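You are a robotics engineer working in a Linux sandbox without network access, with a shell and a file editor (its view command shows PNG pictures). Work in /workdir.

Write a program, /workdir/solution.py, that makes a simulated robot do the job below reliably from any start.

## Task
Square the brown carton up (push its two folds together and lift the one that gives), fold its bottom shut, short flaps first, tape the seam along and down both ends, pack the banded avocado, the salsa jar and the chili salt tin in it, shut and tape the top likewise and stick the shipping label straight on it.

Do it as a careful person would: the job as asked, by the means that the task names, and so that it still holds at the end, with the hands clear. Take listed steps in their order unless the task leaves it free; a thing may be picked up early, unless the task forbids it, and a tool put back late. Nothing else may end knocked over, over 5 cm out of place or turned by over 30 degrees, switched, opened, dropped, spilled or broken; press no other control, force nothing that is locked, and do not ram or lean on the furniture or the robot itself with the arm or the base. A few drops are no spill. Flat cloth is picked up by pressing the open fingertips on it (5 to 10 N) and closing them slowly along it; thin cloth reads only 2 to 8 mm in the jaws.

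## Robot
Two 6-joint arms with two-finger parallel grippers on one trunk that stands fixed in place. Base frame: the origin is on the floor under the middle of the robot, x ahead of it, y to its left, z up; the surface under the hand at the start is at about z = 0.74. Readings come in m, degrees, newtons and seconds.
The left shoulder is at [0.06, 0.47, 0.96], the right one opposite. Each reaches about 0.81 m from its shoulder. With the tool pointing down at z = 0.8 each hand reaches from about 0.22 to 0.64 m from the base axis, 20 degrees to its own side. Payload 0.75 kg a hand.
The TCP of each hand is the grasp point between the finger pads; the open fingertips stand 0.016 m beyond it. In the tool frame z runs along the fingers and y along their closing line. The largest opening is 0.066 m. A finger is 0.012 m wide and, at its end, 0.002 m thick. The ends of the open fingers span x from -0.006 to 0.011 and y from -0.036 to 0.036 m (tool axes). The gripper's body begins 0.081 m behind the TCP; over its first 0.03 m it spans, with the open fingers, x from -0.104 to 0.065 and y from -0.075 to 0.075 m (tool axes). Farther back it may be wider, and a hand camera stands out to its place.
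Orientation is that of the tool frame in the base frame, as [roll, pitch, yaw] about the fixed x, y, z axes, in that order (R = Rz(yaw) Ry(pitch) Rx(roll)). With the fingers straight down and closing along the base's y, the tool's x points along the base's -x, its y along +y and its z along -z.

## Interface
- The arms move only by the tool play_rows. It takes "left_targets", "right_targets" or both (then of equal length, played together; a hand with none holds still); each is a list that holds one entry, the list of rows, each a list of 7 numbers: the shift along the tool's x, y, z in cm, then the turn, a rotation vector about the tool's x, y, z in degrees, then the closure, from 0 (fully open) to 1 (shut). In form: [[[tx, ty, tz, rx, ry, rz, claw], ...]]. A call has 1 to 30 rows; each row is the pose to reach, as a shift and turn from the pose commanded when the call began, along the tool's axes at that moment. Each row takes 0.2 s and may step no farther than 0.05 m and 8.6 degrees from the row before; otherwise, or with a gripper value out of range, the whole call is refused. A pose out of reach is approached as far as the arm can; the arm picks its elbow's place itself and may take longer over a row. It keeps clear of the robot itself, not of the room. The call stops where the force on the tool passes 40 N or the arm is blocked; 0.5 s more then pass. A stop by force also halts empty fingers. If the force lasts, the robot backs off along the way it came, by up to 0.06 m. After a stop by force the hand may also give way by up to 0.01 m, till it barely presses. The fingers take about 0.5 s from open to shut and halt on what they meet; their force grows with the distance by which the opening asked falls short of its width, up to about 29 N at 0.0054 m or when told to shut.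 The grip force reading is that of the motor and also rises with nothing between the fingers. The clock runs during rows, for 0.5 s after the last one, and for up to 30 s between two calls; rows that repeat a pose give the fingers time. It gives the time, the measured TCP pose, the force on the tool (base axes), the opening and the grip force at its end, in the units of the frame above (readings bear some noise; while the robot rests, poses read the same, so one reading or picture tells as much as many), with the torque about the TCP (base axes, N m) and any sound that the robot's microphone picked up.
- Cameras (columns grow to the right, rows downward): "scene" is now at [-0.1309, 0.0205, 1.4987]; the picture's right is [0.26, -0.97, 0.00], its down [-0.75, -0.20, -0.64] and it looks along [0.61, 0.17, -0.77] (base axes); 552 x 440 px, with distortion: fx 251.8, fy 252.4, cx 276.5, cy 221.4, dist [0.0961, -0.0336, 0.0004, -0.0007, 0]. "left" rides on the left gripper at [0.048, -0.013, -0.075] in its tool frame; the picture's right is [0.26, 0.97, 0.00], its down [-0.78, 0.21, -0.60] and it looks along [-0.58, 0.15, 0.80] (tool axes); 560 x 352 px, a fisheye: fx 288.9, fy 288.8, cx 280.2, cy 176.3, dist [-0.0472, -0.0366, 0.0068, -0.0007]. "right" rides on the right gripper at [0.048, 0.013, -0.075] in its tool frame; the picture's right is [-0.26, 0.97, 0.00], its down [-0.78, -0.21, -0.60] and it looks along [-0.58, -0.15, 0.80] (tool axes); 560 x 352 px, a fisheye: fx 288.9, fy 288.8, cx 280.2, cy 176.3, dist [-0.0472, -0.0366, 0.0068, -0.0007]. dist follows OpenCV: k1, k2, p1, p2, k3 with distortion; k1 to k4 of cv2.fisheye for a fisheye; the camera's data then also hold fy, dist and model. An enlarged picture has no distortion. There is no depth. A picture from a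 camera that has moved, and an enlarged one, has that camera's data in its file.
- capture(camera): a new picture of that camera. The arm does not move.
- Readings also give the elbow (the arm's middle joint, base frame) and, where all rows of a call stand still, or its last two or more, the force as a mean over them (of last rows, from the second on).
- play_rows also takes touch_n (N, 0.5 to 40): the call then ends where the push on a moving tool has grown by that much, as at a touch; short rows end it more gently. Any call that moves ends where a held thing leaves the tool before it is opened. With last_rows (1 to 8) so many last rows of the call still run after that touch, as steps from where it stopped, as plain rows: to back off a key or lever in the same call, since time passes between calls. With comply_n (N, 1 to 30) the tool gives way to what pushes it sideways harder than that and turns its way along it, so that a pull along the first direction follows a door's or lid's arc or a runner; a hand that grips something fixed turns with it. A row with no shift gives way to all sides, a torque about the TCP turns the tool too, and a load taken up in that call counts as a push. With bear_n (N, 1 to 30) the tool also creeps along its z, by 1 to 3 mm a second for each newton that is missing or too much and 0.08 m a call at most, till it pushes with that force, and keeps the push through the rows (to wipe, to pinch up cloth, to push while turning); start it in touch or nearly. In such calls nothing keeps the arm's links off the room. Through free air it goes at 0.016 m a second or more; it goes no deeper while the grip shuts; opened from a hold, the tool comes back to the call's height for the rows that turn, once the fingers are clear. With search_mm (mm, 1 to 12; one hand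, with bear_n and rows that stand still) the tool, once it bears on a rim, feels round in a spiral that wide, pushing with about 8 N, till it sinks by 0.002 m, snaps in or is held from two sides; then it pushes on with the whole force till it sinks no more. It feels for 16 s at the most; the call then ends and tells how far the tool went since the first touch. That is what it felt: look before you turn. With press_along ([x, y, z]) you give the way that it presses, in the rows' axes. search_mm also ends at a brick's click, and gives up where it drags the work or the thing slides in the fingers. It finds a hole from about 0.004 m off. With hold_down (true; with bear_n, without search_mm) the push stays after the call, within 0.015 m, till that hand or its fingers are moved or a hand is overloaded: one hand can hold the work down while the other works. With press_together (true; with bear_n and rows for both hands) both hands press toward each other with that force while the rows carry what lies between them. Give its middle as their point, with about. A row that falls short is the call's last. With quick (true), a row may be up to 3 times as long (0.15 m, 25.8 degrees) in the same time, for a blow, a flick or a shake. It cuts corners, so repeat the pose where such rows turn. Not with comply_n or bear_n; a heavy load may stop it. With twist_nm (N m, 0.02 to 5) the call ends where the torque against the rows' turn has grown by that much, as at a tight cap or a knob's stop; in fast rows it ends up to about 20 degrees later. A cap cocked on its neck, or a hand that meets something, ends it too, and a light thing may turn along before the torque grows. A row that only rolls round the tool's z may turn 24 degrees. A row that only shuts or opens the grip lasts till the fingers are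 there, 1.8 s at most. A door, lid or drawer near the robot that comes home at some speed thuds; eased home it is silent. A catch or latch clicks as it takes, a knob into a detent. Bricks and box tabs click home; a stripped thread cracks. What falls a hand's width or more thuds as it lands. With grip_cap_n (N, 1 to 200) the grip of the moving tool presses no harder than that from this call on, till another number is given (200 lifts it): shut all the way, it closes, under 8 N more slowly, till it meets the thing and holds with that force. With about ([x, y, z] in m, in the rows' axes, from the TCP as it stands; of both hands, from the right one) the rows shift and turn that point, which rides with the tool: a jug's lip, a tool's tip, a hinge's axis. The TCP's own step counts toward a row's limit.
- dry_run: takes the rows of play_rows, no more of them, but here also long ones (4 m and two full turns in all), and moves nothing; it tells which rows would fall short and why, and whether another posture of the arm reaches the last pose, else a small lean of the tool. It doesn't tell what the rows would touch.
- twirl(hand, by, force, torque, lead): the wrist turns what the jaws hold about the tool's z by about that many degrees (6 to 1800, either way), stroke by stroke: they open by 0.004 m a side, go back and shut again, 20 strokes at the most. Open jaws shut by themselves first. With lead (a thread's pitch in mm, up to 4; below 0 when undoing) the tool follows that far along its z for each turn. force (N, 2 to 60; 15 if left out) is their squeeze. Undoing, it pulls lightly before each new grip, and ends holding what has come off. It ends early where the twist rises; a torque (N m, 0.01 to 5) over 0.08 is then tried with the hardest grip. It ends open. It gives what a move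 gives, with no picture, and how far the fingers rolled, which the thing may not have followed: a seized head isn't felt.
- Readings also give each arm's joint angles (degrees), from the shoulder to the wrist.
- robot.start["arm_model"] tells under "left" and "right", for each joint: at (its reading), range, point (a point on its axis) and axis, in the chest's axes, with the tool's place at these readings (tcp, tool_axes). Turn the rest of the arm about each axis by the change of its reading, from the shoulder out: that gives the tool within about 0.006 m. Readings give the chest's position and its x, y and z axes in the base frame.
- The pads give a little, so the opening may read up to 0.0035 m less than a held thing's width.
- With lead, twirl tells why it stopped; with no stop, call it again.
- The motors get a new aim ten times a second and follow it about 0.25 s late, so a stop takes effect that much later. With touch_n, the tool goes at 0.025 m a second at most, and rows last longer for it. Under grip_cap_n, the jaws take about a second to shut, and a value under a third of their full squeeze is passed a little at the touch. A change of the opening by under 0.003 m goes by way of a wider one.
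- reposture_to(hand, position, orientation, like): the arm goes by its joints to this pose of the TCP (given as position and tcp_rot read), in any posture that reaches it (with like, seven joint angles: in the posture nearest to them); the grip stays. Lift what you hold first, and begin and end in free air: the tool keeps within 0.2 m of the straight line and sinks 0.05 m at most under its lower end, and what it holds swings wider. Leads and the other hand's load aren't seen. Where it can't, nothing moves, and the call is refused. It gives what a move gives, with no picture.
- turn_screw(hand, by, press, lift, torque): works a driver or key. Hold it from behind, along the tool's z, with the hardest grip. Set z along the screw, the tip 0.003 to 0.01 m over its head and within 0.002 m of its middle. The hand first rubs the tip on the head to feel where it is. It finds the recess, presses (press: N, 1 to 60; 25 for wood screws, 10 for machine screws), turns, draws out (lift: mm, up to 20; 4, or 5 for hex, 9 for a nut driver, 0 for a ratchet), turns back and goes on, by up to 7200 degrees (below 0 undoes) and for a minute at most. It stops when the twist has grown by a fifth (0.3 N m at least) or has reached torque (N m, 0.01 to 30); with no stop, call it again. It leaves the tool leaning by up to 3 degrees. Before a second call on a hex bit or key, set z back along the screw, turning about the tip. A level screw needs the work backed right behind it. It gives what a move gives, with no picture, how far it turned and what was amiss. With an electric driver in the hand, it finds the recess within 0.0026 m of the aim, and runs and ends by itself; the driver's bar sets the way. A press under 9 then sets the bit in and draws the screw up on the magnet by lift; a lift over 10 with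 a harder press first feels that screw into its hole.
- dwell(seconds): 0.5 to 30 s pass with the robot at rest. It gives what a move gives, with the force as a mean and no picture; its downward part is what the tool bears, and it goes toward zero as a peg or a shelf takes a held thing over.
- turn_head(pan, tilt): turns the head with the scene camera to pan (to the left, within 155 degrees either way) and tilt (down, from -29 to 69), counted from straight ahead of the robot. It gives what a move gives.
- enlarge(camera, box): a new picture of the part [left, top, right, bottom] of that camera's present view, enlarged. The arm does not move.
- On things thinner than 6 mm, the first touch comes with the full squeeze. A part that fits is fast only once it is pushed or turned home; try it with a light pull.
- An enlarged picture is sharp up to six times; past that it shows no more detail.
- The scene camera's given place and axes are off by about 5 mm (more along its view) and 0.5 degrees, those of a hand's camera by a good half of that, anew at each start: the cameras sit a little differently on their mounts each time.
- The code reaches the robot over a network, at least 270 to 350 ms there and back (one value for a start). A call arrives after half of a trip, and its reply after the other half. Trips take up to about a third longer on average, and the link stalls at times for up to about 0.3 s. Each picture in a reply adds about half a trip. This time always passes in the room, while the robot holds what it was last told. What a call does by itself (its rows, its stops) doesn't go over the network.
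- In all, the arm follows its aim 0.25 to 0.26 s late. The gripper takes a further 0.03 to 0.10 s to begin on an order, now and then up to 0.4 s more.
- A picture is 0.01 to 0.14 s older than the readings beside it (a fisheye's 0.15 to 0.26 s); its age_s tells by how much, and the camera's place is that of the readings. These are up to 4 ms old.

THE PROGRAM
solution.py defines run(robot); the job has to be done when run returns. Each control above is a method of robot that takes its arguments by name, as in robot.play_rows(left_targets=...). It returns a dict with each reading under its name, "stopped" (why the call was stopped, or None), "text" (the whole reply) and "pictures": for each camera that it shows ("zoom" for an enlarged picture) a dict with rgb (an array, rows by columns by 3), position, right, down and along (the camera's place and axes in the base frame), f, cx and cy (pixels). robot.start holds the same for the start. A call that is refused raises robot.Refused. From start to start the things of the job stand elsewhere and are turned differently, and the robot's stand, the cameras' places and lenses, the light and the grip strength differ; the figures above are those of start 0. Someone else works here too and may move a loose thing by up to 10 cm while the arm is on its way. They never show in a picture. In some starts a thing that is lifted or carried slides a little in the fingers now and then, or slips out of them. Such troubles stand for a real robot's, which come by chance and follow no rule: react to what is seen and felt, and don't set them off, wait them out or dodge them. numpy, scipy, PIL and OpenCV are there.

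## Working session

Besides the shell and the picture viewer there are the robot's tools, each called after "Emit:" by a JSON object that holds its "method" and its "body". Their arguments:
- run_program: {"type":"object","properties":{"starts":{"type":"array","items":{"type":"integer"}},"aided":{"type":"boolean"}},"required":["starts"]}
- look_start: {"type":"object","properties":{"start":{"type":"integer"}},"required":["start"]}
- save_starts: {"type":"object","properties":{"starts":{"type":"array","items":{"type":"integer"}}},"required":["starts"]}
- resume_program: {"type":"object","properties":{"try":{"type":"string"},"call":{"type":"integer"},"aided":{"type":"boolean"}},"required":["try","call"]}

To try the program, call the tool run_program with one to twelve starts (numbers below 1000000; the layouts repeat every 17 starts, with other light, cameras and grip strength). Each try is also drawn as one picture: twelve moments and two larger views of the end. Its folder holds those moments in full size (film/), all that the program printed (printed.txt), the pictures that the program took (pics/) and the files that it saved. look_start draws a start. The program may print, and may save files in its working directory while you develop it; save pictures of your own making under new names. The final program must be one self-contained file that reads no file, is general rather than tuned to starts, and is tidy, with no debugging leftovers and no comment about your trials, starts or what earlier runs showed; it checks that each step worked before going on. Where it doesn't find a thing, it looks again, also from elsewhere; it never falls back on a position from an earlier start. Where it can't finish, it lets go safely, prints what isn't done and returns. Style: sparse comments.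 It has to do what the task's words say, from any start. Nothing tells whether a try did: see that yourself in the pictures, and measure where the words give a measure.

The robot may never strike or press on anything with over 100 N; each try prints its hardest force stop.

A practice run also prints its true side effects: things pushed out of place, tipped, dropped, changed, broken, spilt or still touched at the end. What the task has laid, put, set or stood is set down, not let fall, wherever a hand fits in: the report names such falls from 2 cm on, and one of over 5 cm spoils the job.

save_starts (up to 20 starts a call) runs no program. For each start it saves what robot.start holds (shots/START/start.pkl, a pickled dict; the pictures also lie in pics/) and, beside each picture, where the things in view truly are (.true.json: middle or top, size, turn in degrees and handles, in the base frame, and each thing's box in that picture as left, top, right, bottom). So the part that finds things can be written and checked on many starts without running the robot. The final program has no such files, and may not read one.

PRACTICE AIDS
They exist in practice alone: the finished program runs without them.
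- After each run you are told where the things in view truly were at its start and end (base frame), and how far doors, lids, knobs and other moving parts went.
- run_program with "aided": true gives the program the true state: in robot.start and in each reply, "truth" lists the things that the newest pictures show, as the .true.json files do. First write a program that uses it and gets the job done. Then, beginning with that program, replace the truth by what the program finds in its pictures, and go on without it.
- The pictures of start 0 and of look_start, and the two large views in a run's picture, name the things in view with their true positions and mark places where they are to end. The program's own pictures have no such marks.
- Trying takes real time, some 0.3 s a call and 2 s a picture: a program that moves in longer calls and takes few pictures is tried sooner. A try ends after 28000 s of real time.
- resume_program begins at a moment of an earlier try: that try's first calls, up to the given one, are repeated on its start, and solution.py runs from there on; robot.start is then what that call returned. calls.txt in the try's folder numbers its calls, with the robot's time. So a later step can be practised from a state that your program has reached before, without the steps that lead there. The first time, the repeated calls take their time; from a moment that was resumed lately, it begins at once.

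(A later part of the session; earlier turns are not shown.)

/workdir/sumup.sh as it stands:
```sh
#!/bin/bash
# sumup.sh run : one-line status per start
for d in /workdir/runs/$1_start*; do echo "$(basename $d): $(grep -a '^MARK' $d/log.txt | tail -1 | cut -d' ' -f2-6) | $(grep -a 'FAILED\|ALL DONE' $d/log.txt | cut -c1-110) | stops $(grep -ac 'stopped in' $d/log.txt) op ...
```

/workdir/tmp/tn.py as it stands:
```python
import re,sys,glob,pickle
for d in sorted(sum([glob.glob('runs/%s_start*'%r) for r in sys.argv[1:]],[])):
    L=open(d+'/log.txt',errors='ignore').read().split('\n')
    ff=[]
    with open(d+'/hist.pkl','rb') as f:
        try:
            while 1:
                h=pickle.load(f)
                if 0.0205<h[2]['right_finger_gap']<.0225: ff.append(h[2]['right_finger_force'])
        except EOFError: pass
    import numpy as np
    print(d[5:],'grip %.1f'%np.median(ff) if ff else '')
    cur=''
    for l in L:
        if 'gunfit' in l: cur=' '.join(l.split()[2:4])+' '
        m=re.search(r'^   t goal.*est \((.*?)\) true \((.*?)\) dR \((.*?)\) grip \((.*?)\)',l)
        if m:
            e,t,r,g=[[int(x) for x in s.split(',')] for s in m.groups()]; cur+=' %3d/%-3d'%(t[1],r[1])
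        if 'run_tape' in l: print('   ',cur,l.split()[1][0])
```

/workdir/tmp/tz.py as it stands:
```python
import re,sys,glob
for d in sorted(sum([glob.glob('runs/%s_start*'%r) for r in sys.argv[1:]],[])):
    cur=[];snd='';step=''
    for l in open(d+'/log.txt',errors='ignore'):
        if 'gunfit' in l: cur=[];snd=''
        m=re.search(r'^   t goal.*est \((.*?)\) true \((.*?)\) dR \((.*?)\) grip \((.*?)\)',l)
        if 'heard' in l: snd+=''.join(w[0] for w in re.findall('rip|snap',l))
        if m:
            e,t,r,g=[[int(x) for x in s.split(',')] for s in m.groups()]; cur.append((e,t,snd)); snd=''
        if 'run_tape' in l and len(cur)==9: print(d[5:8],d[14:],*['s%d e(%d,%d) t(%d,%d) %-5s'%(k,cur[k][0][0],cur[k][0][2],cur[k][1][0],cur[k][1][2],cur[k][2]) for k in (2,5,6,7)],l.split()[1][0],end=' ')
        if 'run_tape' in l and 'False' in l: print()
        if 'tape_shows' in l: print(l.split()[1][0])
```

Emit:
{"method": "run_program", "body": {"starts": [65,57,58,61,67,73,60,62], "aided": true}}

```text
start 65: the program ran to its end; ended at 719 s after 345 calls; force stops 0; side effects: gk gun is still touched; picture: runs/082_start65/film.png
truly, at the start (base frame, m): banded avocado middle [0.347, 0.306, 0.772], turned -95.0 degrees; brown carton inside top [0.434, -0.096, 0.813], turned 51.0 degrees; salsa jar middle [0.421, 0.352, 0.778], turned -95.0 degrees; chili salt tin middle [0.413, 0.262, 0.761], turned -95.0 degrees; shipping label middle [0.561, 0.207, 0.815], turned -98.0 degrees; brown carton left top flap middle [0.316, -0.04, 0.748], turned to 0.0 degrees (shut 90.0, open 0.0); brown carton left wall middle [0.38, -0.091, 0.748], turned to 2.0 degrees (shut 90.0, open 0.0); brown carton front top flap middle [0.331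, -0.014, 0.742], turned to 0.0 degrees (shut 90.0, open 0.0); brown carton left bottom flap middle [0.444, -0.143, 0.748], turned to 0.0 degrees (shut 90.0, open 0.0); brown carton front bottom flap middle [0.466, -0.122, 0.742], turned to 0.0 degrees (shut 90.0, open 0.0); brown carton back top flap middle [0.419, 0.095, 0.751], turned to 0.0 degrees (shut 90.0, open 0.0); goods tray middle [0.383, 0.31, 0.746], turned -95.0 degrees; brown carton back wall middle [0.486, 0.041, 0.751], turned to 178.0 degrees (shut 90.0, open 0.0); brown carton back bottom flap middle [0.554, -0.013, 0.751], turned to 0.0 degrees (shut 90.0, open 0.0); label feeder middle [0.587, 0.203, 0.777], turned -98.0 degrees; red tape gun middle [0.443, -0.361, 0.769], turned 18.0 degrees
truly, at the end (base frame, m): brown carton middle [0.312, -0.214, 0.861], turned -41.0 degrees; banded avocado middle [0.347, 0.306, 0.772], turned -95.0 degrees; salsa jar middle [0.421, 0.352, 0.778], turned -95.0 degrees; chili salt tin middle [0.413, 0.262, 0.761], turned -95.0 degrees; shipping label middle [0.561, 0.207, 0.815], turned -98.0 degrees; red tape gun middle [0.281, -0.487, 1.383], turned 2.0 degrees; goods tray middle [0.383, 0.31, 0.746], turned -95.0 degrees
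truly, parts that move: brown carton left top flap turns from 90 (shut) to 0 (open) degrees: 0 at the start, -0.1 to 0.5 on the way, 0.3 at the end; brown carton left wall turns from 90 (shut) to 0 (open) degrees: 2 at the start, 2 to 133.4 on the way, 89.2 at the end; brown carton front top flap turns from 90 (shut) to 0 (open) degrees: 0 at the start, -0.2 to 7.3 on the way, 1.3 at the end; brown carton left bottom flap turns from 90 (shut) to 0 (open) degrees: 0 at the start, 0 to 121.4 on the way, 87.4 at the end; brown carton front bottom flap turns from 90 (shut) to 0 (open) degrees: 0 at the start, -1.7 to 90 on the way, 52.4 at the end; brown carton back top flap turns from 90 (shut) to 0 (open) degrees: 0 at the start, -0.1 to 8.2 on the way, 0.1 at the end; brown carton back wall turns from 90 (shut) to 0 (open) degrees: 178 at the start, 46.6 to 178 on the way, 90.8 at the end; brown carton back bottom flap turns from 90 (shut) to 0 (open) degrees: 0 at the start, -15.5 to 89.3 on the way, 49.5 at the end

start 57: the program ran to its end; ended at 1253 s after 531 calls; force stops 1, the hardest at 41 N; side effects: none; picture: runs/082_start57/film.png
truly, at the start (base frame, m): banded avocado middle [0.333, 0.13, 0.772], turned -97.0 degrees; brown carton inside top [0.347, -0.099, 0.813], turned -107.0 degrees; salsa jar middle [0.408, 0.174, 0.778], turned -97.0 degrees; chili salt tin middle [0.398, 0.085, 0.761], turned -97.0 degrees; shipping label middle [0.537, 0.163, 0.815], turned -115.0 degrees; brown carton left bottom flap middle [0.32, -0.059, 0.748], turned to 0.0 degrees (shut 90.0, open 0.0); brown carton front bottom flap middle [0.307, -0.086, 0.742], turned to 0.0 degrees (shut 90.0, open 0.0); brown carton back bottom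 flap middle [0.266, -0.22, 0.751], turned to 0.0 degrees (shut 90.0, open 0.0); goods tray middle [0.369, 0.133, 0.746], turned -97.0 degrees; brown carton left wall middle [0.399, -0.083, 0.748], turned to 2.0 degrees (shut 90.0, open 0.0); brown carton back wall middle [0.348, -0.246, 0.751], turned to 178.0 degrees (shut 90.0, open 0.0); brown carton left top flap middle [0.477, -0.108, 0.748], turned to 0.0 degrees (shut 90.0, open 0.0); brown carton front top flap middle [0.472, -0.138, 0.742], turned to 0.0 degrees (shut 90.0, open 0.0); brown carton back top flap middle [0.43, -0.271, 0.751], turned to 0.0 degrees (shut 90.0, open 0.0); label feeder middle [0.56, 0.152, 0.777], turned -115.0 degrees
truly, at the end (base frame, m): brown carton middle [0.428, -0.111, 0.792], turned -37.0 degrees; banded avocado middle [0.367, -0.184, 0.771], turned 69.0 degrees; brown carton inside top [0.385, -0.169, 0.748], turned -37.0 degrees; salsa jar middle [0.434, -0.161, 0.78], turned -110.0 degrees; chili salt tin middle [0.379, -0.119, 0.763], turned -120.0 degrees; shipping label middle [0.408, -0.155, 0.846], turned -127.0 degrees; red tape gun middle [0.45, -0.461, 0.769], turned 14.0 degrees; brown carton back top flap middle [0.365, -0.199, 0.843], turned to 89.8 degrees (shut 90.0, open 0.0); brown carton back wall middle [0.343, -0.227, 0.792], turned to 90.7 degrees (shut 90.0, open 0.0); brown carton right top flap middle [0.439, -0.209, 0.839], turned to 90.0 degrees (shut 90.0, open 0.0); brown carton right wall middle [0.467, -0.23, 0.792], turned to 89.3 degrees (shut 90.0, open 0.0); brown carton left top flap middle [0.333, -0.129, 0.839], turned to 90.0 degrees (shut 90.0, open 0.0); brown carton front top flap middle [0.407, -0.14, 0.843], turned to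 90.4 degrees (shut 90.0, open 0.0); linen caddy middle [0.537, 0.62, 0.764], turned -90.0 degrees; brown carton back bottom flap middle [0.365, -0.199, 0.742], turned to 90.0 degrees (shut 90.0, open 0.0)
truly, parts that move: brown carton left bottom flap turns from 90 (shut) to 0 (open) degrees: 0 at the start, 0 to 120.2 on the way, 89.7 at the end; brown carton front bottom flap turns from 90 (shut) to 0 (open) degrees: 0 at the start, -1.3 to 90.3 on the way, 90 at the end; brown carton back bottom flap turns from 90 (shut) to 0 (open) degrees: 0 at the start, -16.8 to 90.3 on the way, 90 at the end; brown carton left wall turns from 90 (shut) to 0 (open) degrees: 2 at the start, 2 to 134.9 on the way, 89.3 at the end; brown carton back wall turns from 90 (shut) to 0 (open) degrees: 178 at the start, 45.1 to 178 on the way, 90.7 at the end; brown carton left top flap turns from 90 (shut) to 0 (open) degrees: 0 at the start, 0 to 118.5 on the way, 90 at the end; brown carton front top flap turns from 90 (shut) to 0 (open) degrees: 0 at the start, -16.9 to 90.4 on the way, 90.4 at the end; brown carton back top flap turns from 90 (shut) to 0 (open) degrees: 0 at the start, -0.9 to 90.3 on the way, 89.8 at the end

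start 58: the program ran to its end; ended at 1337 s after 583 calls; force stops 0; side effects: none; picture: runs/082_start58/film.png
truly, at the start (base frame, m): banded avocado middle [0.385, 0.098, 0.772], turned 105.0 degrees; brown carton inside top [0.443, -0.178, 0.813], turned -89.0 degrees; salsa jar middle [0.331, 0.03, 0.778], turned 105.0 degrees; chili salt tin middle [0.308, 0.117, 0.761], turned 105.0 degrees; shipping label middle [0.552, 0.011, 0.815], turned -75.0 degrees; goods tray middle [0.352, 0.082, 0.746], turned 105.0 degrees; brown carton back bottom flap middle [0.403, -0.318, 0.751], turned to 0.0 degrees (shut 90.0, open 0.0); brown carton front bottom flap middle [0.401, -0.178, 0.742], turned to 0.0 degrees (shut 90.0, open 0.0); brown carton left bottom flap middle [0.405, -0.148, 0.748], turned to 0.0 degrees (shut 90.0, open 0.0); brown carton back wall middle [0.489, -0.317, 0.751], turned to 178.0 degrees (shut 90.0, open 0.0); brown carton left wall middle [0.487, -0.147, 0.748], turned to 2.0 degrees (shut 90.0, open 0.0); brown carton back top flap middle [0.575, -0.316, 0.751], turned to 0.0 degrees (shut 90.0, open 0.0); brown carton left top flap middle [0.57, -0.146, 0.748], turned to 0.0 degrees (shut 90.0, open 0.0); brown carton front top flap middle [0.574, -0.176, 0.742], turned to 0.0 degrees (shut 90.0, open 0.0); label feeder middle [0.577, 0.018, 0.777], turned -75.0 degrees; red tape gun middle [0.427, -0.574, 0.769], turned 16.0 degrees
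truly, at the end (base frame, m): brown carton middle [0.424, -0.116, 0.792], turned -35.0 degrees; banded avocado middle [0.367, -0.197, 0.771], turned -110.0 degrees; brown carton inside top [0.383, -0.174, 0.748], turned -35.0 degrees; salsa jar middle [0.43, -0.164, 0.78], turned 96.0 degrees; chili salt tin middle [0.375, -0.125, 0.763], turned 167.0 degrees; shipping label middle [0.405, -0.158, 0.846], turned -124.0 degrees; brown carton back top flap middle [0.363, -0.205, 0.843], turned to 89.8 degrees (shut 90.0, open 0.0); red tape gun middle [0.432, -0.572, 0.769], turned 15.0 degrees; brown carton back wall middle [0.343, -0.234, 0.792], turned to 90.6 degrees (shut 90.0, open 0.0); brown carton right top flap middle [0.438, -0.213, 0.839], turned to 90.0 degrees (shut 90.0, open 0.0); linen caddy middle [0.537, 0.52, 0.764], turned -90.0 degrees; brown carton right wall middle [0.467, -0.233, 0.792], turned to 89.4 degrees (shut 90.0, open 0.0); brown carton left top flap middle [0.33, -0.137, 0.839], turned to 90.0 degrees (shut 90.0, open 0.0); brown carton front top flap middle [0.404, -0.145, 0.843], turned to 90.3 degrees (shut 90.0, open 0.0); caddy knob middle [0.395, 0.737, 0.761], turned -90.0 degrees; brown carton back bottom flap middle [0.363, -0.205, 0.742], turned to 90.0 degrees (shut 90.0, open 0.0)
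truly, parts that move: brown carton back bottom flap turns from 90 (shut) to 0 (open) degrees: 0 at the start, -14.2 to 90.3 on the way, 90 at the end; brown carton front bottom flap turns from 90 (shut) to 0 (open) degrees: 0 at the start, -1.5 to 90.3 on the way, 90 at the end; brown carton left bottom flap turns from 90 (shut) to 0 (open) degrees: 0 at the start, 0 to 116 on the way, 89.7 at the end; brown carton back wall turns from 90 (shut) to 0 (open) degrees: 178 at the start, 47.8 to 178 on the way, 90.6 at the end; brown carton left wall turns from 90 (shut) to 0 (open) degrees: 2 at the start, 2 to 132.2 on the way, 89.4 at the end; brown carton back top flap turns from 90 (shut) to 0 (open) degrees: 0 at the start, -1.6 to 90.3 on the way, 89.8 at the end; brown carton left top flap turns from 90 (shut) to 0 (open) degrees: 0 at the start, 0 to 116.5 on the way, 90 at the end; brown carton front top flap turns from 90 (shut) to 0 (open) degrees: 0 at the start, -12.9 to 90.4 on the way, 90.3 at the end

start 61: the program ran to its end; ended at 949 s after 403 calls; force stops 1, the hardest at 40 N; side effects: none; picture: runs/082_start61/film.png
truly, at the start (base frame, m): brown carton middle [0.379, -0.23, 0.742], turned -97.0 degrees; banded avocado middle [0.312, 0.104, 0.772], turned -101.0 degrees; brown carton inside top [0.334, -0.224, 0.813], turned -97.0 degrees; salsa jar middle [0.391, 0.142, 0.778], turned -101.0 degrees; chili salt tin middle [0.374, 0.053, 0.761], turned -101.0 degrees; shipping label middle [0.53, 0.0, 0.815], turned -71.0 degrees; goods tray middle [0.349, 0.104, 0.746], turned -101.0 degrees; label feeder middle [0.555, 0.009, 0.777], turned -71.0 degrees; brown carton left bottom flap middle [0.301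, -0.19, 0.748], turned to 0.0 degrees (shut 90.0, open 0.0); brown carton left wall middle [0.382, -0.2, 0.748], turned to 2.0 degrees (shut 90.0, open 0.0); brown carton front bottom flap middle [0.293, -0.219, 0.742], turned to 0.0 degrees (shut 90.0, open 0.0); brown carton back wall middle [0.361, -0.369, 0.751], turned to 178.0 degrees (shut 90.0, open 0.0); brown carton back bottom flap middle [0.275, -0.358, 0.751], turned to 0.0 degrees (shut 90.0, open 0.0); brown carton left top flap middle [0.464, -0.211, 0.748], turned to 0.0 degrees (shut 90.0, open 0.0); brown carton front top flap middle [0.464, -0.241, 0.742], turned to 0.0 degrees (shut 90.0, open 0.0); brown carton back top flap middle [0.446, -0.38, 0.751], turned to 0.0 degrees (shut 90.0, open 0.0)
truly, at the end (base frame, m): brown carton middle [0.364, -0.232, 0.861], turned -32.0 degrees; banded avocado middle [0.312, 0.104, 0.772], turned -101.0 degrees; brown carton inside top [0.403, -0.171, 0.906], turned -32.0 degrees; salsa jar middle [0.391, 0.142, 0.778], turned -101.0 degrees; chili salt tin middle [0.374, 0.053, 0.761], turned -101.0 degrees; shipping label middle [0.53, 0.0, 0.815], turned -71.0 degrees; brown carton front bottom flap middle [0.384, -0.201, 0.912], turned to 90.3 degrees (shut 90.0, open 0.0); brown carton right bottom flap middle [0.46, -0.206, 0.908], turned to 90.0 degrees (shut 90.0, open 0.0); linen caddy middle [0.487, 0.52, 0.764], turned -90.0 degrees; brown carton left bottom flap middle [0.348, -0.136, 0.908], turned to 90.0 degrees (shut 90.0, open 0.0); brown carton right wall middle [0.49, -0.226, 0.861], turned to 89.2 degrees (shut 90.0, open 0.0); brown carton back bottom flap middle [0.424, -0.141, 0.912], turned to 90.3 degrees (shut 90.0, open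 0.0); brown carton front top flap middle [0.365, -0.231, 0.775], turned to 0.6 degrees (shut 90.0, open 0.0); red tape gun middle [0.482, -0.681, 0.786], turned 17.0 degrees; caddy knob middle [0.345, 0.737, 0.761], turned -90.0 degrees; brown carton left wall middle [0.318, -0.117, 0.861], turned to 89.2 degrees (shut 90.0, open 0.0)
truly, parts that move: brown carton left bottom flap turns from 90 (shut) to 0 (open) degrees: 0 at the start, 0 to 116.5 on the way, 90 at the end; brown carton left wall turns from 90 (shut) to 0 (open) degrees: 2 at the start, 2 to 130 on the way, 89.2 at the end; brown carton front bottom flap turns from 90 (shut) to 0 (open) degrees: 0 at the start, -2.8 to 90.3 on the way, 90.3 at the end; brown carton back wall turns from 90 (shut) to 0 (open) degrees: 178 at the start, 50 to 178 on the way, 90.8 at the end; brown carton back bottom flap turns from 90 (shut) to 0 (open) degrees: 0 at the start, -11.3 to 90.4 on the way, 90.3 at the end; brown carton left top flap turns from 90 (shut) to 0 (open) degrees: 0 at the start, 0 to 0 on the way, 0 at the end; brown carton front top flap turns from 90 (shut) to 0 (open) degrees: 0 at the start, -0.5 to 7.4 on the way, 0.6 at the end; brown carton back top flap turns from 90 (shut) to 0 (open) degrees: 0 at the start, -3.6 to 5.9 on the way, 0.7 at the end

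start 67: the program ran to its end; ended at 1388 s after 591 calls; force stops 0; side effects: none; picture: runs/082_start67/film.png
truly, at the start (base frame, m): brown carton middle [0.373, -0.205, 0.742], turned -100.0 degrees; banded avocado middle [0.467, 0.186, 0.772], turned 179.0 degrees; brown carton inside top [0.329, -0.197, 0.813], turned -100.0 degrees; salsa jar middle [0.517, 0.115, 0.778], turned 179.0 degrees; chili salt tin middle [0.427, 0.117, 0.761], turned 179.0 degrees; shipping label middle [0.536, -0.019, 0.815], turned -117.0 degrees; goods tray middle [0.473, 0.15, 0.746], turned 179.0 degrees; brown carton left wall middle [0.378, -0.175, 0.748], turned to 2.0 degrees (shut 90.0, open 0.0); brown carton left bottom flap middle [0.296, -0.161, 0.748], turned to 0.0 degrees (shut 90.0, open 0.0); brown carton front bottom flap middle [0.287, -0.19, 0.742], turned to 0.0 degrees (shut 90.0, open 0.0); brown carton left top flap middle [0.459, -0.189, 0.748], turned to 0.0 degrees (shut 90.0, open 0.0); brown carton front top flap middle [0.458, -0.219, 0.742], turned to 0.0 degrees (shut 90.0, open 0.0); brown carton back wall middle [0.349, -0.342, 0.751], turned to 178.0 degrees (shut 90.0, open 0.0); brown carton back bottom flap middle [0.264, -0.328, 0.751], turned to 0.0 degrees (shut 90.0, open 0.0); brown carton back top flap middle [0.434, -0.357, 0.751], turned to 0.0 degrees (shut 90.0, open 0.0); label feeder middle [0.559, -0.03, 0.777], turned -117.0 degrees
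truly, at the end (base frame, m): brown carton middle [0.426, -0.11, 0.792], turned -37.0 degrees; banded avocado middle [0.365, -0.19, 0.771], turned -111.0 degrees; brown carton inside top [0.383, -0.167, 0.748], turned -37.0 degrees; salsa jar middle [0.423, -0.152, 0.779], turned 169.0 degrees; chili salt tin middle [0.377, -0.117, 0.763], turned 175.0 degrees; shipping label middle [0.402, -0.154, 0.845], turned -127.0 degrees; brown carton back top flap middle [0.362, -0.197, 0.843], turned to 89.9 degrees (shut 90.0, open 0.0); red tape gun middle [0.437, -0.588, 0.769], turned 13.0 degrees; brown carton back wall middle [0.341, -0.225, 0.792], turned to 90.8 degrees (shut 90.0, open 0.0); brown carton right top flap middle [0.436, -0.208, 0.839], turned to 90.0 degrees (shut 90.0, open 0.0); linen caddy middle [0.537, 0.52, 0.764], turned -90.0 degrees; brown carton right wall middle [0.464, -0.23, 0.792], turned to 89.2 degrees (shut 90.0, open 0.0); brown carton left top flap middle [0.331, -0.127, 0.839], turned to 90.0 degrees (shut 90.0, open 0.0); brown carton front top flap middle [0.405, -0.138, 0.843], turned to 90.3 degrees (shut 90.0, open 0.0); caddy knob middle [0.395, 0.737, 0.761], turned -90.0 degrees; brown carton back bottom flap middle [0.362, -0.197, 0.742], turned to 90.0 degrees (shut 90.0, open 0.0)
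truly, parts that move: brown carton left wall turns from 90 (shut) to 0 (open) degrees: 2 at the start, 2 to 130.1 on the way, 89.2 at the end; brown carton left bottom flap turns from 90 (shut) to 0 (open) degrees: 0 at the start, 0 to 119.2 on the way, 89.7 at the end; brown carton front bottom flap turns from 90 (shut) to 0 (open) degrees: 0 at the start, -1.5 to 90.3 on the way, 90 at the end; brown carton left top flap turns from 90 (shut) to 0 (open) degrees: 0 at the start, 0 to 116.8 on the way, 90 at the end; brown carton front top flap turns from 90 (shut) to 0 (open) degrees: 0 at the start, -16.1 to 90.4 on the way, 90.3 at the end; brown carton back wall turns from 90 (shut) to 0 (open) degrees: 178 at the start, 49.9 to 178 on the way, 90.8 at the end; brown carton back bottom flap turns from 90 (shut) to 0 (open) degrees: 0 at the start, -11.3 to 90.3 on the way, 90 at the end; brown carton back top flap turns from 90 (shut) to 0 (open) degrees: 0 at the start, -2.1 to 90.4 on the way, 89.9 at the end

start 73: the program ran to its end; ended at 915 s after 404 calls; force stops 0; side effects: none; picture: runs/082_start73/film.png
truly, at the start (base frame, m): banded avocado middle [0.369, 0.06, 0.772], turned -103.0 degrees; brown carton inside top [0.45, -0.194, 0.813], turned -104.0 degrees; salsa jar middle [0.449, 0.095, 0.778], turned -103.0 degrees; chili salt tin middle [0.429, 0.008, 0.761], turned -103.0 degrees; shipping label middle [0.584, 0.075, 0.815], turned -103.0 degrees; brown carton back wall middle [0.46, -0.34, 0.751], turned to 178.0 degrees (shut 90.0, open 0.0); brown carton back bottom flap middle [0.377, -0.32, 0.751], turned to 0.0 degrees (shut 90.0, open 0.0); brown carton front bottom flap middle [0.41, -0.184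, 0.742], turned to 0.0 degrees (shut 90.0, open 0.0); brown carton back top flap middle [0.544, -0.36, 0.751], turned to 0.0 degrees (shut 90.0, open 0.0); goods tray middle [0.406, 0.059, 0.746], turned -103.0 degrees; brown carton left wall middle [0.501, -0.175, 0.748], turned to 2.0 degrees (shut 90.0, open 0.0); brown carton left bottom flap middle [0.42, -0.155, 0.748], turned to 0.0 degrees (shut 90.0, open 0.0); brown carton front top flap middle [0.577, -0.224, 0.742], turned to 0.0 degrees (shut 90.0, open 0.0); brown carton left top flap middle [0.581, -0.194, 0.748], turned to 0.0 degrees (shut 90.0, open 0.0); label feeder middle [0.609, 0.069, 0.777], turned -103.0 degrees; red tape gun middle [0.497, -0.593, 0.769], turned 16.0 degrees
truly, at the end (base frame, m): brown carton middle [0.437, -0.238, 0.792], turned -31.0 degrees; banded avocado middle [0.385, -0.318, 0.771], turned 74.0 degrees; brown carton inside top [0.4, -0.299, 0.748], turned -31.0 degrees; salsa jar middle [0.37, 0.032, 0.78], turned -102.0 degrees; chili salt tin middle [0.392, -0.249, 0.763], turned -118.0 degrees; shipping label middle [0.584, 0.075, 0.815], turned -103.0 degrees; brown carton back top flap middle [0.364, -0.361, 0.879], turned to 1.0 degrees (shut 90.0, open 0.0); brown carton left top flap middle [0.313, -0.246, 0.875], turned to 0.0 degrees (shut 90.0, open 0.0); brown carton right top flap middle [0.484, -0.35, 0.875], turned to 6.6 degrees (shut 90.0, open 0.0); brown carton back wall middle [0.363, -0.361, 0.792], turned to 90.5 degrees (shut 90.0, open 0.0); brown carton front top flap middle [0.439, -0.235, 0.879], turned to -4.7 degrees (shut 90.0, open 0.0); brown carton left wall middle [0.313, -0.247, 0.792], turned to 89.5 degrees (shut 90.0, open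 0.0); brown carton right wall middle [0.487, -0.353, 0.792], turned to 89.5 degrees (shut 90.0, open 0.0); brown carton back bottom flap middle [0.382, -0.331, 0.742], turned to 90.0 degrees (shut 90.0, open 0.0); red tape gun middle [0.443, -0.637, 0.769], turned 6.0 degrees; brown carton left bottom flap middle [0.344, -0.265, 0.745], turned to 89.7 degrees (shut 90.0, open 0.0)
truly, parts that move: brown carton back wall turns from 90 (shut) to 0 (open) degrees: 178 at the start, 47.8 to 178 on the way, 90.5 at the end; brown carton back bottom flap turns from 90 (shut) to 0 (open) degrees: 0 at the start, -12.4 to 90.3 on the way, 90 at the end; brown carton front bottom flap turns from 90 (shut) to 0 (open) degrees: 0 at the start, 0 to 90.3 on the way, 90.1 at the end; brown carton back top flap turns from 90 (shut) to 0 (open) degrees: 0 at the start, -2.9 to 4.5 on the way, 1 at the end; brown carton left wall turns from 90 (shut) to 0 (open) degrees: 2 at the start, 2 to 132.2 on the way, 89.5 at the end; brown carton left bottom flap turns from 90 (shut) to 0 (open) degrees: 0 at the start, 0 to 117.7 on the way, 89.7 at the end; brown carton front top flap turns from 90 (shut) to 0 (open) degrees: 0 at the start, -16 to 5.4 on the way, -4.7 at the end; brown carton left top flap turns from 90 (shut) to 0 (open) degrees: 0 at the start, 0 to 0 on the way, 0 at the end

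start 60: the program ran to its end; ended at 1346 s after 546 calls; force stops 0; side effects: none; picture: runs/082_start60/film.png
truly, at the start (base frame, m): brown carton middle [0.381, -0.194, 0.742], turned -82.0 degrees; banded avocado middle [0.297, 0.101, 0.772], turned -113.0 degrees; brown carton inside top [0.337, -0.2, 0.813], turned -82.0 degrees; salsa jar middle [0.382, 0.121, 0.778], turned -113.0 degrees; chili salt tin middle [0.347, 0.038, 0.761], turned -113.0 degrees; shipping label middle [0.504, 0.033, 0.815], turned -90.0 degrees; brown carton left wall middle [0.376, -0.164, 0.748], turned to 2.0 degrees (shut 90.0, open 0.0); brown carton left bottom flap middle [0.295, -0.176, 0.748], turned to 0.0 degrees (shut 90.0, open 0.0); brown carton front bottom flap middle [0.295, -0.206, 0.742], turned to 0.0 degrees (shut 90.0, open 0.0); brown carton left top flap middle [0.458, -0.152, 0.748], turned to 0.0 degrees (shut 90.0, open 0.0); brown carton back wall middle [0.401, -0.332, 0.751], turned to 178.0 degrees (shut 90.0, open 0.0); brown carton front top flap middle [0.466, -0.181, 0.742], turned to 0.0 degrees (shut 90.0, open 0.0); brown carton back bottom flap middle [0.315, -0.345, 0.751], turned to 0.0 degrees (shut 90.0, open 0.0); brown carton back top flap middle [0.486, -0.32, 0.751], turned to 0.0 degrees (shut 90.0, open 0.0); goods tray middle [0.333, 0.093, 0.746], turned -113.0 degrees; label feeder middle [0.53, 0.033, 0.777], turned -90.0 degrees
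truly, at the end (base frame, m): brown carton middle [0.425, -0.106, 0.792], turned -37.0 degrees; banded avocado middle [0.367, -0.176, 0.771], turned 66.0 degrees; brown carton inside top [0.382, -0.163, 0.748], turned -37.0 degrees; salsa jar middle [0.432, -0.158, 0.78], turned -125.0 degrees; chili salt tin middle [0.379, -0.112, 0.763], turned -114.0 degrees; shipping label middle [0.404, -0.149, 0.846], turned -126.0 degrees; red tape gun middle [0.433, -0.495, 0.769], turned 4.0 degrees; brown carton back top flap middle [0.362, -0.194, 0.843], turned to 89.8 degrees (shut 90.0, open 0.0); brown carton back wall middle [0.341, -0.222, 0.792], turned to 90.8 degrees (shut 90.0, open 0.0); brown carton right top flap middle [0.436, -0.204, 0.839], turned to 90.0 degrees (shut 90.0, open 0.0); linen caddy middle [0.487, 0.62, 0.764], turned -90.0 degrees; brown carton right wall middle [0.465, -0.225, 0.792], turned to 89.2 degrees (shut 90.0, open 0.0); brown carton left top flap middle [0.33, -0.124, 0.839], turned to 90.0 degrees (shut 90.0, open 0.0); brown carton front top flap middle [0.404, -0.134, 0.843], turned to 90.3 degrees (shut 90.0, open 0.0); brown carton back bottom flap middle [0.362, -0.194, 0.742], turned to 90.0 degrees (shut 90.0, open 0.0)
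truly, parts that move: brown carton left wall turns from 90 (shut) to 0 (open) degrees: 2 at the start, 2 to 130.3 on the way, 89.2 at the end; brown carton left bottom flap turns from 90 (shut) to 0 (open) degrees: 0 at the start, 0 to 119.5 on the way, 89.7 at the end; brown carton front bottom flap turns from 90 (shut) to 0 (open) degrees: 0 at the start, -1.5 to 90.3 on the way, 90 at the end; brown carton left top flap turns from 90 (shut) to 0 (open) degrees: 0 at the start, 0 to 117.3 on the way, 90 at the end; brown carton back wall turns from 90 (shut) to 0 (open) degrees: 178 at the start, 49.7 to 178 on the way, 90.8 at the end; brown carton front top flap turns from 90 (shut) to 0 (open) degrees: 0 at the start, -12.8 to 90.4 on the way, 90.3 at the end; brown carton back bottom flap turns from 90 (shut) to 0 (open) degrees: 0 at the start, -16.2 to 90.3 on the way, 90 at the end; brown carton back top flap turns from 90 (shut) to 0 (open) degrees: 0 at the start, -1.3 to 90.4 on the way, 89.8 at the end

start 62: the program ran to its end; ended at 1519 s after 651 calls; force stops 1, the hardest at 43 N; side effects: none; picture: runs/082_start62/film.png
truly, at the start (base frame, m): brown carton middle [0.363, -0.066, 0.742], turned -108.0 degrees; banded avocado middle [0.284, 0.246, 0.772], turned -88.0 degrees; brown carton inside top [0.321, -0.052, 0.813], turned -108.0 degrees; salsa jar middle [0.351, 0.301, 0.778], turned -88.0 degrees; chili salt tin middle [0.355, 0.211, 0.761], turned -88.0 degrees; shipping label middle [0.526, 0.154, 0.815], turned -79.0 degrees; brown carton left wall middle [0.372, -0.037, 0.748], turned to 2.0 degrees (shut 90.0, open 0.0); brown carton left bottom flap middle [0.294, -0.012, 0.748], turned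 to 0.0 degrees (shut 90.0, open 0.0); brown carton front bottom flap middle [0.281, -0.04, 0.742], turned to 0.0 degrees (shut 90.0, open 0.0); brown carton back wall middle [0.321, -0.199, 0.751], turned to 178.0 degrees (shut 90.0, open 0.0); goods tray middle [0.319, 0.255, 0.746], turned -88.0 degrees; brown carton left top flap middle [0.451, -0.062, 0.748], turned to 0.0 degrees (shut 90.0, open 0.0); brown carton front top flap middle [0.446, -0.092, 0.742], turned to 0.0 degrees (shut 90.0, open 0.0); brown carton back bottom flap middle [0.239, -0.173, 0.751], turned to 0.0 degrees (shut 90.0, open 0.0); brown carton back top flap middle [0.403, -0.225, 0.751], turned to 0.0 degrees (shut 90.0, open 0.0); label feeder middle [0.551, 0.159, 0.777], turned -79.0 degrees
truly, at the end (base frame, m): brown carton middle [0.442, -0.107, 0.792], turned -32.0 degrees; banded avocado middle [0.388, -0.177, 0.771], turned 85.0 degrees; salsa jar middle [0.45, -0.158, 0.78], turned -52.0 degrees; chili salt tin middle [0.401, -0.112, 0.763], turned -5.0 degrees; shipping label middle [0.426, -0.152, 0.845], turned -121.0 degrees; red tape gun middle [0.403, -0.395, 0.769], turned 26.0 degrees; brown carton back top flap middle [0.386, -0.199, 0.843], turned to 89.8 degrees (shut 90.0, open 0.0); brown carton back wall middle [0.367, -0.229, 0.792], turned to 90.4 degrees (shut 90.0, open 0.0); goods tray middle [0.319, 0.255, 0.746], turned -88.0 degrees; brown carton right top flap middle [0.461, -0.203, 0.839], turned to 90.0 degrees (shut 90.0, open 0.0); brown carton left top flap middle [0.349, -0.133, 0.839], turned to 90.0 degrees (shut 90.0, open 0.0); brown carton right wall middle [0.491, -0.222, 0.792], turned to 89.6 degrees (shut 90.0, open 0.0); brown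 carton front top flap middle [0.423, -0.137, 0.843], turned to 90.3 degrees (shut 90.0, open 0.0); linen caddy middle [0.487, 0.67, 0.764], turned -90.0 degrees
truly, parts that move: brown carton left wall turns from 90 (shut) to 0 (open) degrees: 2 at the start, 2 to 135 on the way, 89.6 at the end; brown carton left bottom flap turns from 90 (shut) to 0 (open) degrees: 0 at the start, 0 to 113.2 on the way, 89.7 at the end; brown carton front bottom flap turns from 90 (shut) to 0 (open) degrees: 0 at the start, -3.1 to 90.3 on the way, 90 at the end; brown carton back wall turns from 90 (shut) to 0 (open) degrees: 178 at the start, 45 to 178 on the way, 90.4 at the end; brown carton left top flap turns from 90 (shut) to 0 (open) degrees: 0 at the start, 0 to 114.1 on the way, 90 at the end; brown carton front top flap turns from 90 (shut) to 0 (open) degrees: 0 at the start, -10.7 to 90.4 on the way, 90.3 at the end; brown carton back bottom flap turns from 90 (shut) to 0 (open) degrees: 0 at the start, -12.3 to 90.4 on the way, 90 at the end; brown carton back top flap turns from 90 (shut) to 0 (open) degrees: 0 at the start, -1.9 to 90.4 on the way, 89.8 at the end
```

```bash
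cd /workdir; ./sumup.sh 082; for s in 65 61 73; do echo == $s; grep -av '^   t goal' runs/082_start$s/log.txt | tail -16 | cut -c1-170; done; grep -a 'stopped in' runs/082*/log.txt | cut -c1-150
```

```text
082_start57: stick_label call 531 t 1251 | ALL DONE | stops 1 open T short 4 long 4 slide 1 tape TT shows TT
082_start58: stick_label call 583 t 1335 | ALL DONE | stops 1 open T short 4 long 4 slide 1 tape TT shows TT
082_start60: stick_label call 546 t 1343 | ALL DONE | stops 0 open T short 4 long 4 slide 1 tape TT shows TT
082_start61: fold_bottom call 198 t 412 | FAILED tape_bottom Failed('the tape gun was not found')  | stops 2 open T short 2 long 2 slide 0 tape TTTT shows FFFF
082_start62: stick_label call 651 t 1517 | ALL DONE | stops 1 open T short 4 long 4 slide 0 tape TTT shows FTT
082_start65: fold_bottom call 328 t 679 | FAILED tape_bottom Failed('the right hand cannot reach [ 0.22 -0.43  1.3 ]')  | stops 0 open T short 2 long 2 slide 0 tape  shows 
082_start67: stick_label call 591 t 1386 | ALL DONE | stops 0 open T short 4 long 4 slide 1 tape TT shows TT
082_start73: turn_over call 333 t 776 | FAILED pack_goods Failed('the jar was not found')  | stops 0 open T short 2 long 2 slide 0 tape T shows T
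== 65
  press_short_flaps l(295,470,1063)e(0,0,0)F(6,-0,3) r(364,-189,892)e(1,-4,-6)F(0,-0,5) C(326,-217,861) y-36 t90 rb=110 lb=93 w=87 kb=-4
  carton (375,-162,912) y-35.7 s-4.5 (98,-5,98,-0) 0.56 err(4,-1) y+1.0 |  rb=110 lb=93 w=87 kb=-4
  carton (374,-162,912) y-35.9 s-4.6 (98,-6,63,-1) 0.56 err(3,-1) y+0.7 |  rb=110 lb=93 w=87 kb=-4
  carton (375,-162,912) y-35.7 s-4.3 (52,-5,98,-0) 0.54 err(4,-1) y+1.0 |  rb=110 lb=93 w=87 kb=-4
  fold_long_flap l(342,-136,959)e(1,0,6)F(5,-7,11) r(364,-190,891)e(2,-5,-7)F(1,1,4) C(326,-217,862) y-37 t90 rb=112 lb=92 kb=45 w=88 kt=2
  carton (371,-153,912) y-40.1 s-3.8 (86,51,86,-4) 0.56 err(3,-1) y+0.5 |  rb=88 w=88 kb=51 lb=85
  carton (374,-154,912) y-40.8 s-5.2 (62,-3,85,-5) 0.42 err(6,-1) y-0.2 |  rb=88 w=88 kb=51 lb=85
  fold_long_flap l(290,470,1062)e(-4,-0,-0)F(3,0,1) r(366,-153,920)e(-2,-2,-5)F(-0,1,4) C(309,-218,860) y-41 t86 kb=51 fb=89 rb=90 lb=90 w=89 ft=7
  carton (364,-162,912) y-40.6 s-3.9 (86,49,86,48) 0.55 err(4,-2) y+0.4 |  fb=52 rb=87 w=89 kb=50 lb=87
  carton (358,-160,912) y-39.9 s-4.5 (86,48,86,-13) 0.48 err(-1,0) y+1.1 |  fb=52 rb=87 w=89 kb=50 lb=87
MARK fold_bottom call 328 t 679 20:23:29
  look tape gun (443,-574,769) y3 0.79 err(9,1) y-1
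  look tape gun (443,-574,769) y3 0.77 err(9,1) y-1
  pinch 21.8 r(404,-594,759)e(2,-1,-1)F(-4,3,3) C(312,-214,861) y-41 t90 fb=52
FAILED tape_bottom Failed('the right hand cannot reach [ 0.22 -0.43  1.3 ]') 
 l(289,470,1062)e(-5,-0,-0)F(-0,-1,-0) r(255,-473,1414)e(14,-40,118)F(-1,-0,1) C(312,-214,861) y-41 t90
== 61
   #375 heard: rip, rip
   #378 heard: rip
   #379 heard: rip
  run_tape True
   #386 heard: snap
   #389 heard: thud stopped in row 5 (right hand): the held thing left the tool; the commanded pose is now the measured one
  release r(396,-624,985)e(1,0,2)F(-0,1,-4) C(364,-232,861) y-32 t90 fb=90
   SLIP tape gun ('(482,-681,786)', 'y17 t90')
  carton (408,-168,912) y-31.7 s-2.2 (90,90,90,90) 0.55 err(4,3) y+0.7 |  fb=90 rb=90 lb=90 w=89 kb=90
  carton (408,-168,912) y-31.7 s-2.2 (90,90,90,90) 0.55 err(4,3) y+0.7 |  fb=90 rb=90 lb=90 w=89 kb=90
  tape_shows False
  look tape gun NO
  look tape gun NO
  look tape gun NO
FAILED tape_bottom Failed('the tape gun was not found') 
 l(290,472,1063)e(-0,-0,-0)F(0,-1,1) r(295,-471,1066)e(1,-1,4)F(1,-1,-6) C(364,-232,861) y-32 t90 fb=90 rb=90 lb=90 w=89 kb=90
== 73
  look avocado (374,64,772) y-106 0.77 err(3,-1) y-3
  pick_up True
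  carton (399,-304,843) y-31.3 s-1.1 (8,-3,2,-0) 0.57 err(1,-2) y+0.3 |  ft=-2 rt=7 w=90 kb=90 rb=90 fb=90
  lower True
  release r(382,-324,774)e(-4,-3,-2)F(2,1,1) C(436,-239,792) y-31 t90 w=90 kb=90 fb=90 lb=90 rb=90 ft=-5
   in avocado ('(-4,-19,771)', 'y74 t0')
  look jar (450,94,811) y0 0.82 err(1,-1) y+0
  look jar (451,94,811) y0 0.77 err(2,-1) y+0
  pick_up True
  lower True
  release l(372,33,802)e(1,1,0)F(0,-2,4)  ft=-5 w=90 kb=90 fb=90 lb=90
  look jar NO
  look jar NO
  look jar NO
FAILED pack_goods Failed('the jar was not found') 
 l(293,468,1062)e(-1,-2,-0)F(5,-0,3) r(291,-468,1063)e(-3,2,1)F(5,-1,5) C(437,-238,792) y-31 t90 rt=7 w=90 ft=-5 kb=90 lb=90
runs/082_start57/log.txt:   #75 stopped in row 2 (right hand): the force on the tool passed its limit at 41 N (the readings are from after the stop); 
runs/082_start58/log.txt:   #542 stopped in row 3 (left hand): the held thing left the tool; the commanded pose is now the measured one
runs/082_start61/log.txt:   #98 stopped in row 3 (left hand): the force on the tool passed its limit at 40 N (the readings are from after the stop); t
runs/082_start61/log.txt:   #389 heard: thud stopped in row 5 (right hand): the held thing left the tool; the commanded pose is now the measured one
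runs/082_start62/log.txt:   #99 stopped in row 3 (right hand): the force on the tool passed its limit at 43 N (the readings are from after the stop); 
```

```bash
cd /workdir && cat tmp/ts.py; python3 tmp/tz.py 082; python3 tmp/tn.py 082; grep -n enlarge runs/082_start61/calls.txt | awk '$1+0>198' | cut -d: -f1 | tr '\n' ' '; echo; grep -n enlarge runs/082_start73/calls.txt | tail -8 | cut -d: -f1 | tr '\n' ' '; echo; grep -n enlarge runs/082_start62/calls.txt | awk '$1+0>198 && $1+0<330' | cut -d: -f1 | tr '\n' ' '
```

```text
exec(open('/workdir/tmp/data.py').read())
import sys
def chk(d,mark,n=None):
    st,c,whole,_,N,T=pickle.load(open('/workdir/runs/%s/mark_%s.pkl'%(d,mark),'rb')); wood,_,C,_=pickle.load(open('/workdir/runs/%s/scene_%s.pkl'%(d,mark),'rb'))
    k=Carton(0,0,0); k.__dict__.update(C)
    if n: k.centre=vec(.381,-.175,.843); k.yaw=float(n[1]); n=n[0]
    v=zoom(d,n or N-1,c)
    points=[k.at(a,0,CARD) for a in (.1,.096,.09,.06,0,-.06,-.09,-.096,-.1)]+[k.at(-END,0,-z) for z in (.003,.007,.012,.018,.024,.03,.036)]
    across=np.linspace(-.015,.015,7)[:,None]*k.n
    seen=sample(tones(v.rgb),v.project(np.array(points)[:,None]+across))-wood
    print(d,mark,fm(np.median(seen[...,1],1),0,100))
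for d in sorted(glob.glob('/workdir/runs/%s_start*'%sys.argv[1])):
    d=d.split('/')[-1]
    for m in('tape_bottom','tape_top'):
        if os.path.exists('/workdir/runs/%s/mark_%s.pkl'%(d,m)): chk(d,m)
if sys.argv[1]=='079': chk('079_start7','fold_top',(int(open('/workdir/runs/079_start7/calls.txt').read().split('\n')[-5].split()[0]),-33))
082 57 s2 e(85,21) t(90,19) r     s5 e(-119,-10) t(-120,-16) rr    s6 e(-109,-61) t(-114,-73) r     s7 e(-109,-59) t(-123,-69)       T T
082 57 s2 e(85,22) t(91,22) r     s5 e(-119,-10) t(-120,-12) r     s6 e(-109,-53) t(-115,-63) rsr   s7 e(-104,-53) t(-118,-61) rs    T T
082 58 s2 e(86,22) t(92,21) r     s5 e(-119,-9) t(-116,-8) rr    s6 e(-110,-59) t(-114,-68) r     s7 e(-108,-59) t(-120,-66)       T T
082 58 s2 e(84,22) t(90,19) r     s5 e(-116,-10) t(-114,-10) rr    s6 e(-110,-51) t(-114,-60) rsr   s7 e(-105,-52) t(-115,-60) rs    T T
082 60 s2 e(85,22) t(88,15) r     s5 e(-120,-10) t(-119,-15) rr    s6 e(-110,-61) t(-116,-75) r     s7 e(-111,-57) t(-124,-68)       T T
082 60 s2 e(85,22) t(88,13) sr    s5 e(-119,-9) t(-119,-15) r     s6 e(-111,-53) t(-117,-68) rsr   s7 e(-108,-52) t(-123,-65)       T T
F
F
F
F
F
082 62 s2 e(84,27) t(88,20) r     s5 e(-120,-8) t(-111,-1) rr    s6 e(-112,-58) t(-109,-58) rr    s7 e(-109,-58) t(-112,-62) s     T T
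082 62 s2 e(85,22) t(90,16) rr    s5 e(-120,-10) t(-114,-4) rr    s6 e(-114,-55) t(-114,-56) rrsr  s7 e(-109,-55) t(-119,-60) rs    T T
082 67 s2 e(85,21) t(88,19) r     s5 e(-118,-10) t(-122,-11) rr    s6 e(-107,-59) t(-117,-69) r     s7 e(-108,-60) t(-126,-67)       T T
082 67 s2 e(85,23) t(84,18) r     s5 e(-118,-10) t(-119,-14) rr    s6 e(-109,-52) t(-117,-65) rsr   s7 e(-107,-52) t(-123,-64) r     T T
082 73 s2 e(86,22) t(90,14) r     s5 e(-120,-9) t(-117,-7) r     s6 e(-110,-60) t(-119,-75) r     s7 e(-112,-57) t(-125,-66)       T T
082_start57 grip 30.9
    b41 (-54,-17,-3)    1/-1    5/-1   -4/-2   -1/-1   -7/-2   -6/-2   -6/-2   -2/-2   -2/-1  T
    b44 (-56,-17,-4)    4/0     2/-1    3/0    -5/-1   -8/-2   -7/-2   -9/-1   -4/-1   -3/-1  T
082_start58 grip 33.0
    b54 (-52,-18,-3)    1/1    -7/-1   -3/0    -9/-1  -11/-2   -7/-2   -8/-1   -5/-2   -4/-1  T
    b53 (-53,-18,-4)   -1/0    -3/0    -1/0   -10/-1  -10/-2   -9/-2   -6/-1   -3/0    -2/0   T
082_start60 grip 32.7
    b52 (-50,-18,-7)   -1/0     6/0    -6/-2   -4/-2   -5/-2   -5/-2   -2/-1   -3/-2   -2/-1  T
    b52 (-49,-18,-7)   -8/-2    5/0    -4/-1    3/-1   -4/-1    0/0     1/0     1/0     1/-1  T
082_start61 grip 27.8
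    b55 (-52,-18,-2)   -5/0    -5/-2    2/0   -10/-1   -6/-1    0/-1    0/-4   -2/-10 T
    b55 (-52,-17,-2)   -4/-1   -1/-1  -11/-2   -9/-1   -8/-1   -2/-1    0/-5   -1/-9  T
    b55 (-52,-17,-2)   -8/-1   -4/-2  -12/-2  -11/-1   -7/-1    0/-1    0/-4   -3/-9  T
    b57 (-58,-17,2)  -10/-2   -2/-1   -3/0   -11/-1   -7/-1   -1/-1    1/-4    1/-8  T
082_start62 grip 32.5
    b40 (-46,-17,2)   -1/-2    5/-2    0/-2   -1/-2    0/-1    7/-1    8/-4    6/-8  T
    b41 (-47,-17,2)    7/-1    4/-2    0/-2    5/-1    1/-1    8/-1    7/-1    9/-1    4/-1  T
    b40 (-46,-17,2)    3/0     3/-2   -1/-1    3/-1    0/-1    5/-1    6/0    10/1     9/0   T
082_start65 grip 23.5
082_start67 grip 30.9
    b54 (-53,-17,-4)    5/2     0/0   -11/-1  -11/-1  -11/-2  -11/-2   -9/-1   -7/-2   -7/-1  T
    b54 (-57,-17,-4)   -7/0    -1/0    -1/1    -6/-1  -12/-2   -9/-1   -7/-1   -4/-1   -6/0   T
082_start73 grip 29.2
    b53 (-53,-18,-4)    4/0     7/-1    0/-1   -2/-2   -2/-1   -5/-3    2/1     2/-1    2/-1  T
199 200 203 204 214 248 249 250 251 254 255 265 299 300 301 302 305 306 316 348 349 350 351 354 355 365 393 394 395 396 397 398 399 400 401 
376 377 380 381 399 400 401 402 
199 200 201 204 205 219 253 254 255 256 260 261 275 309 310 311 
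```

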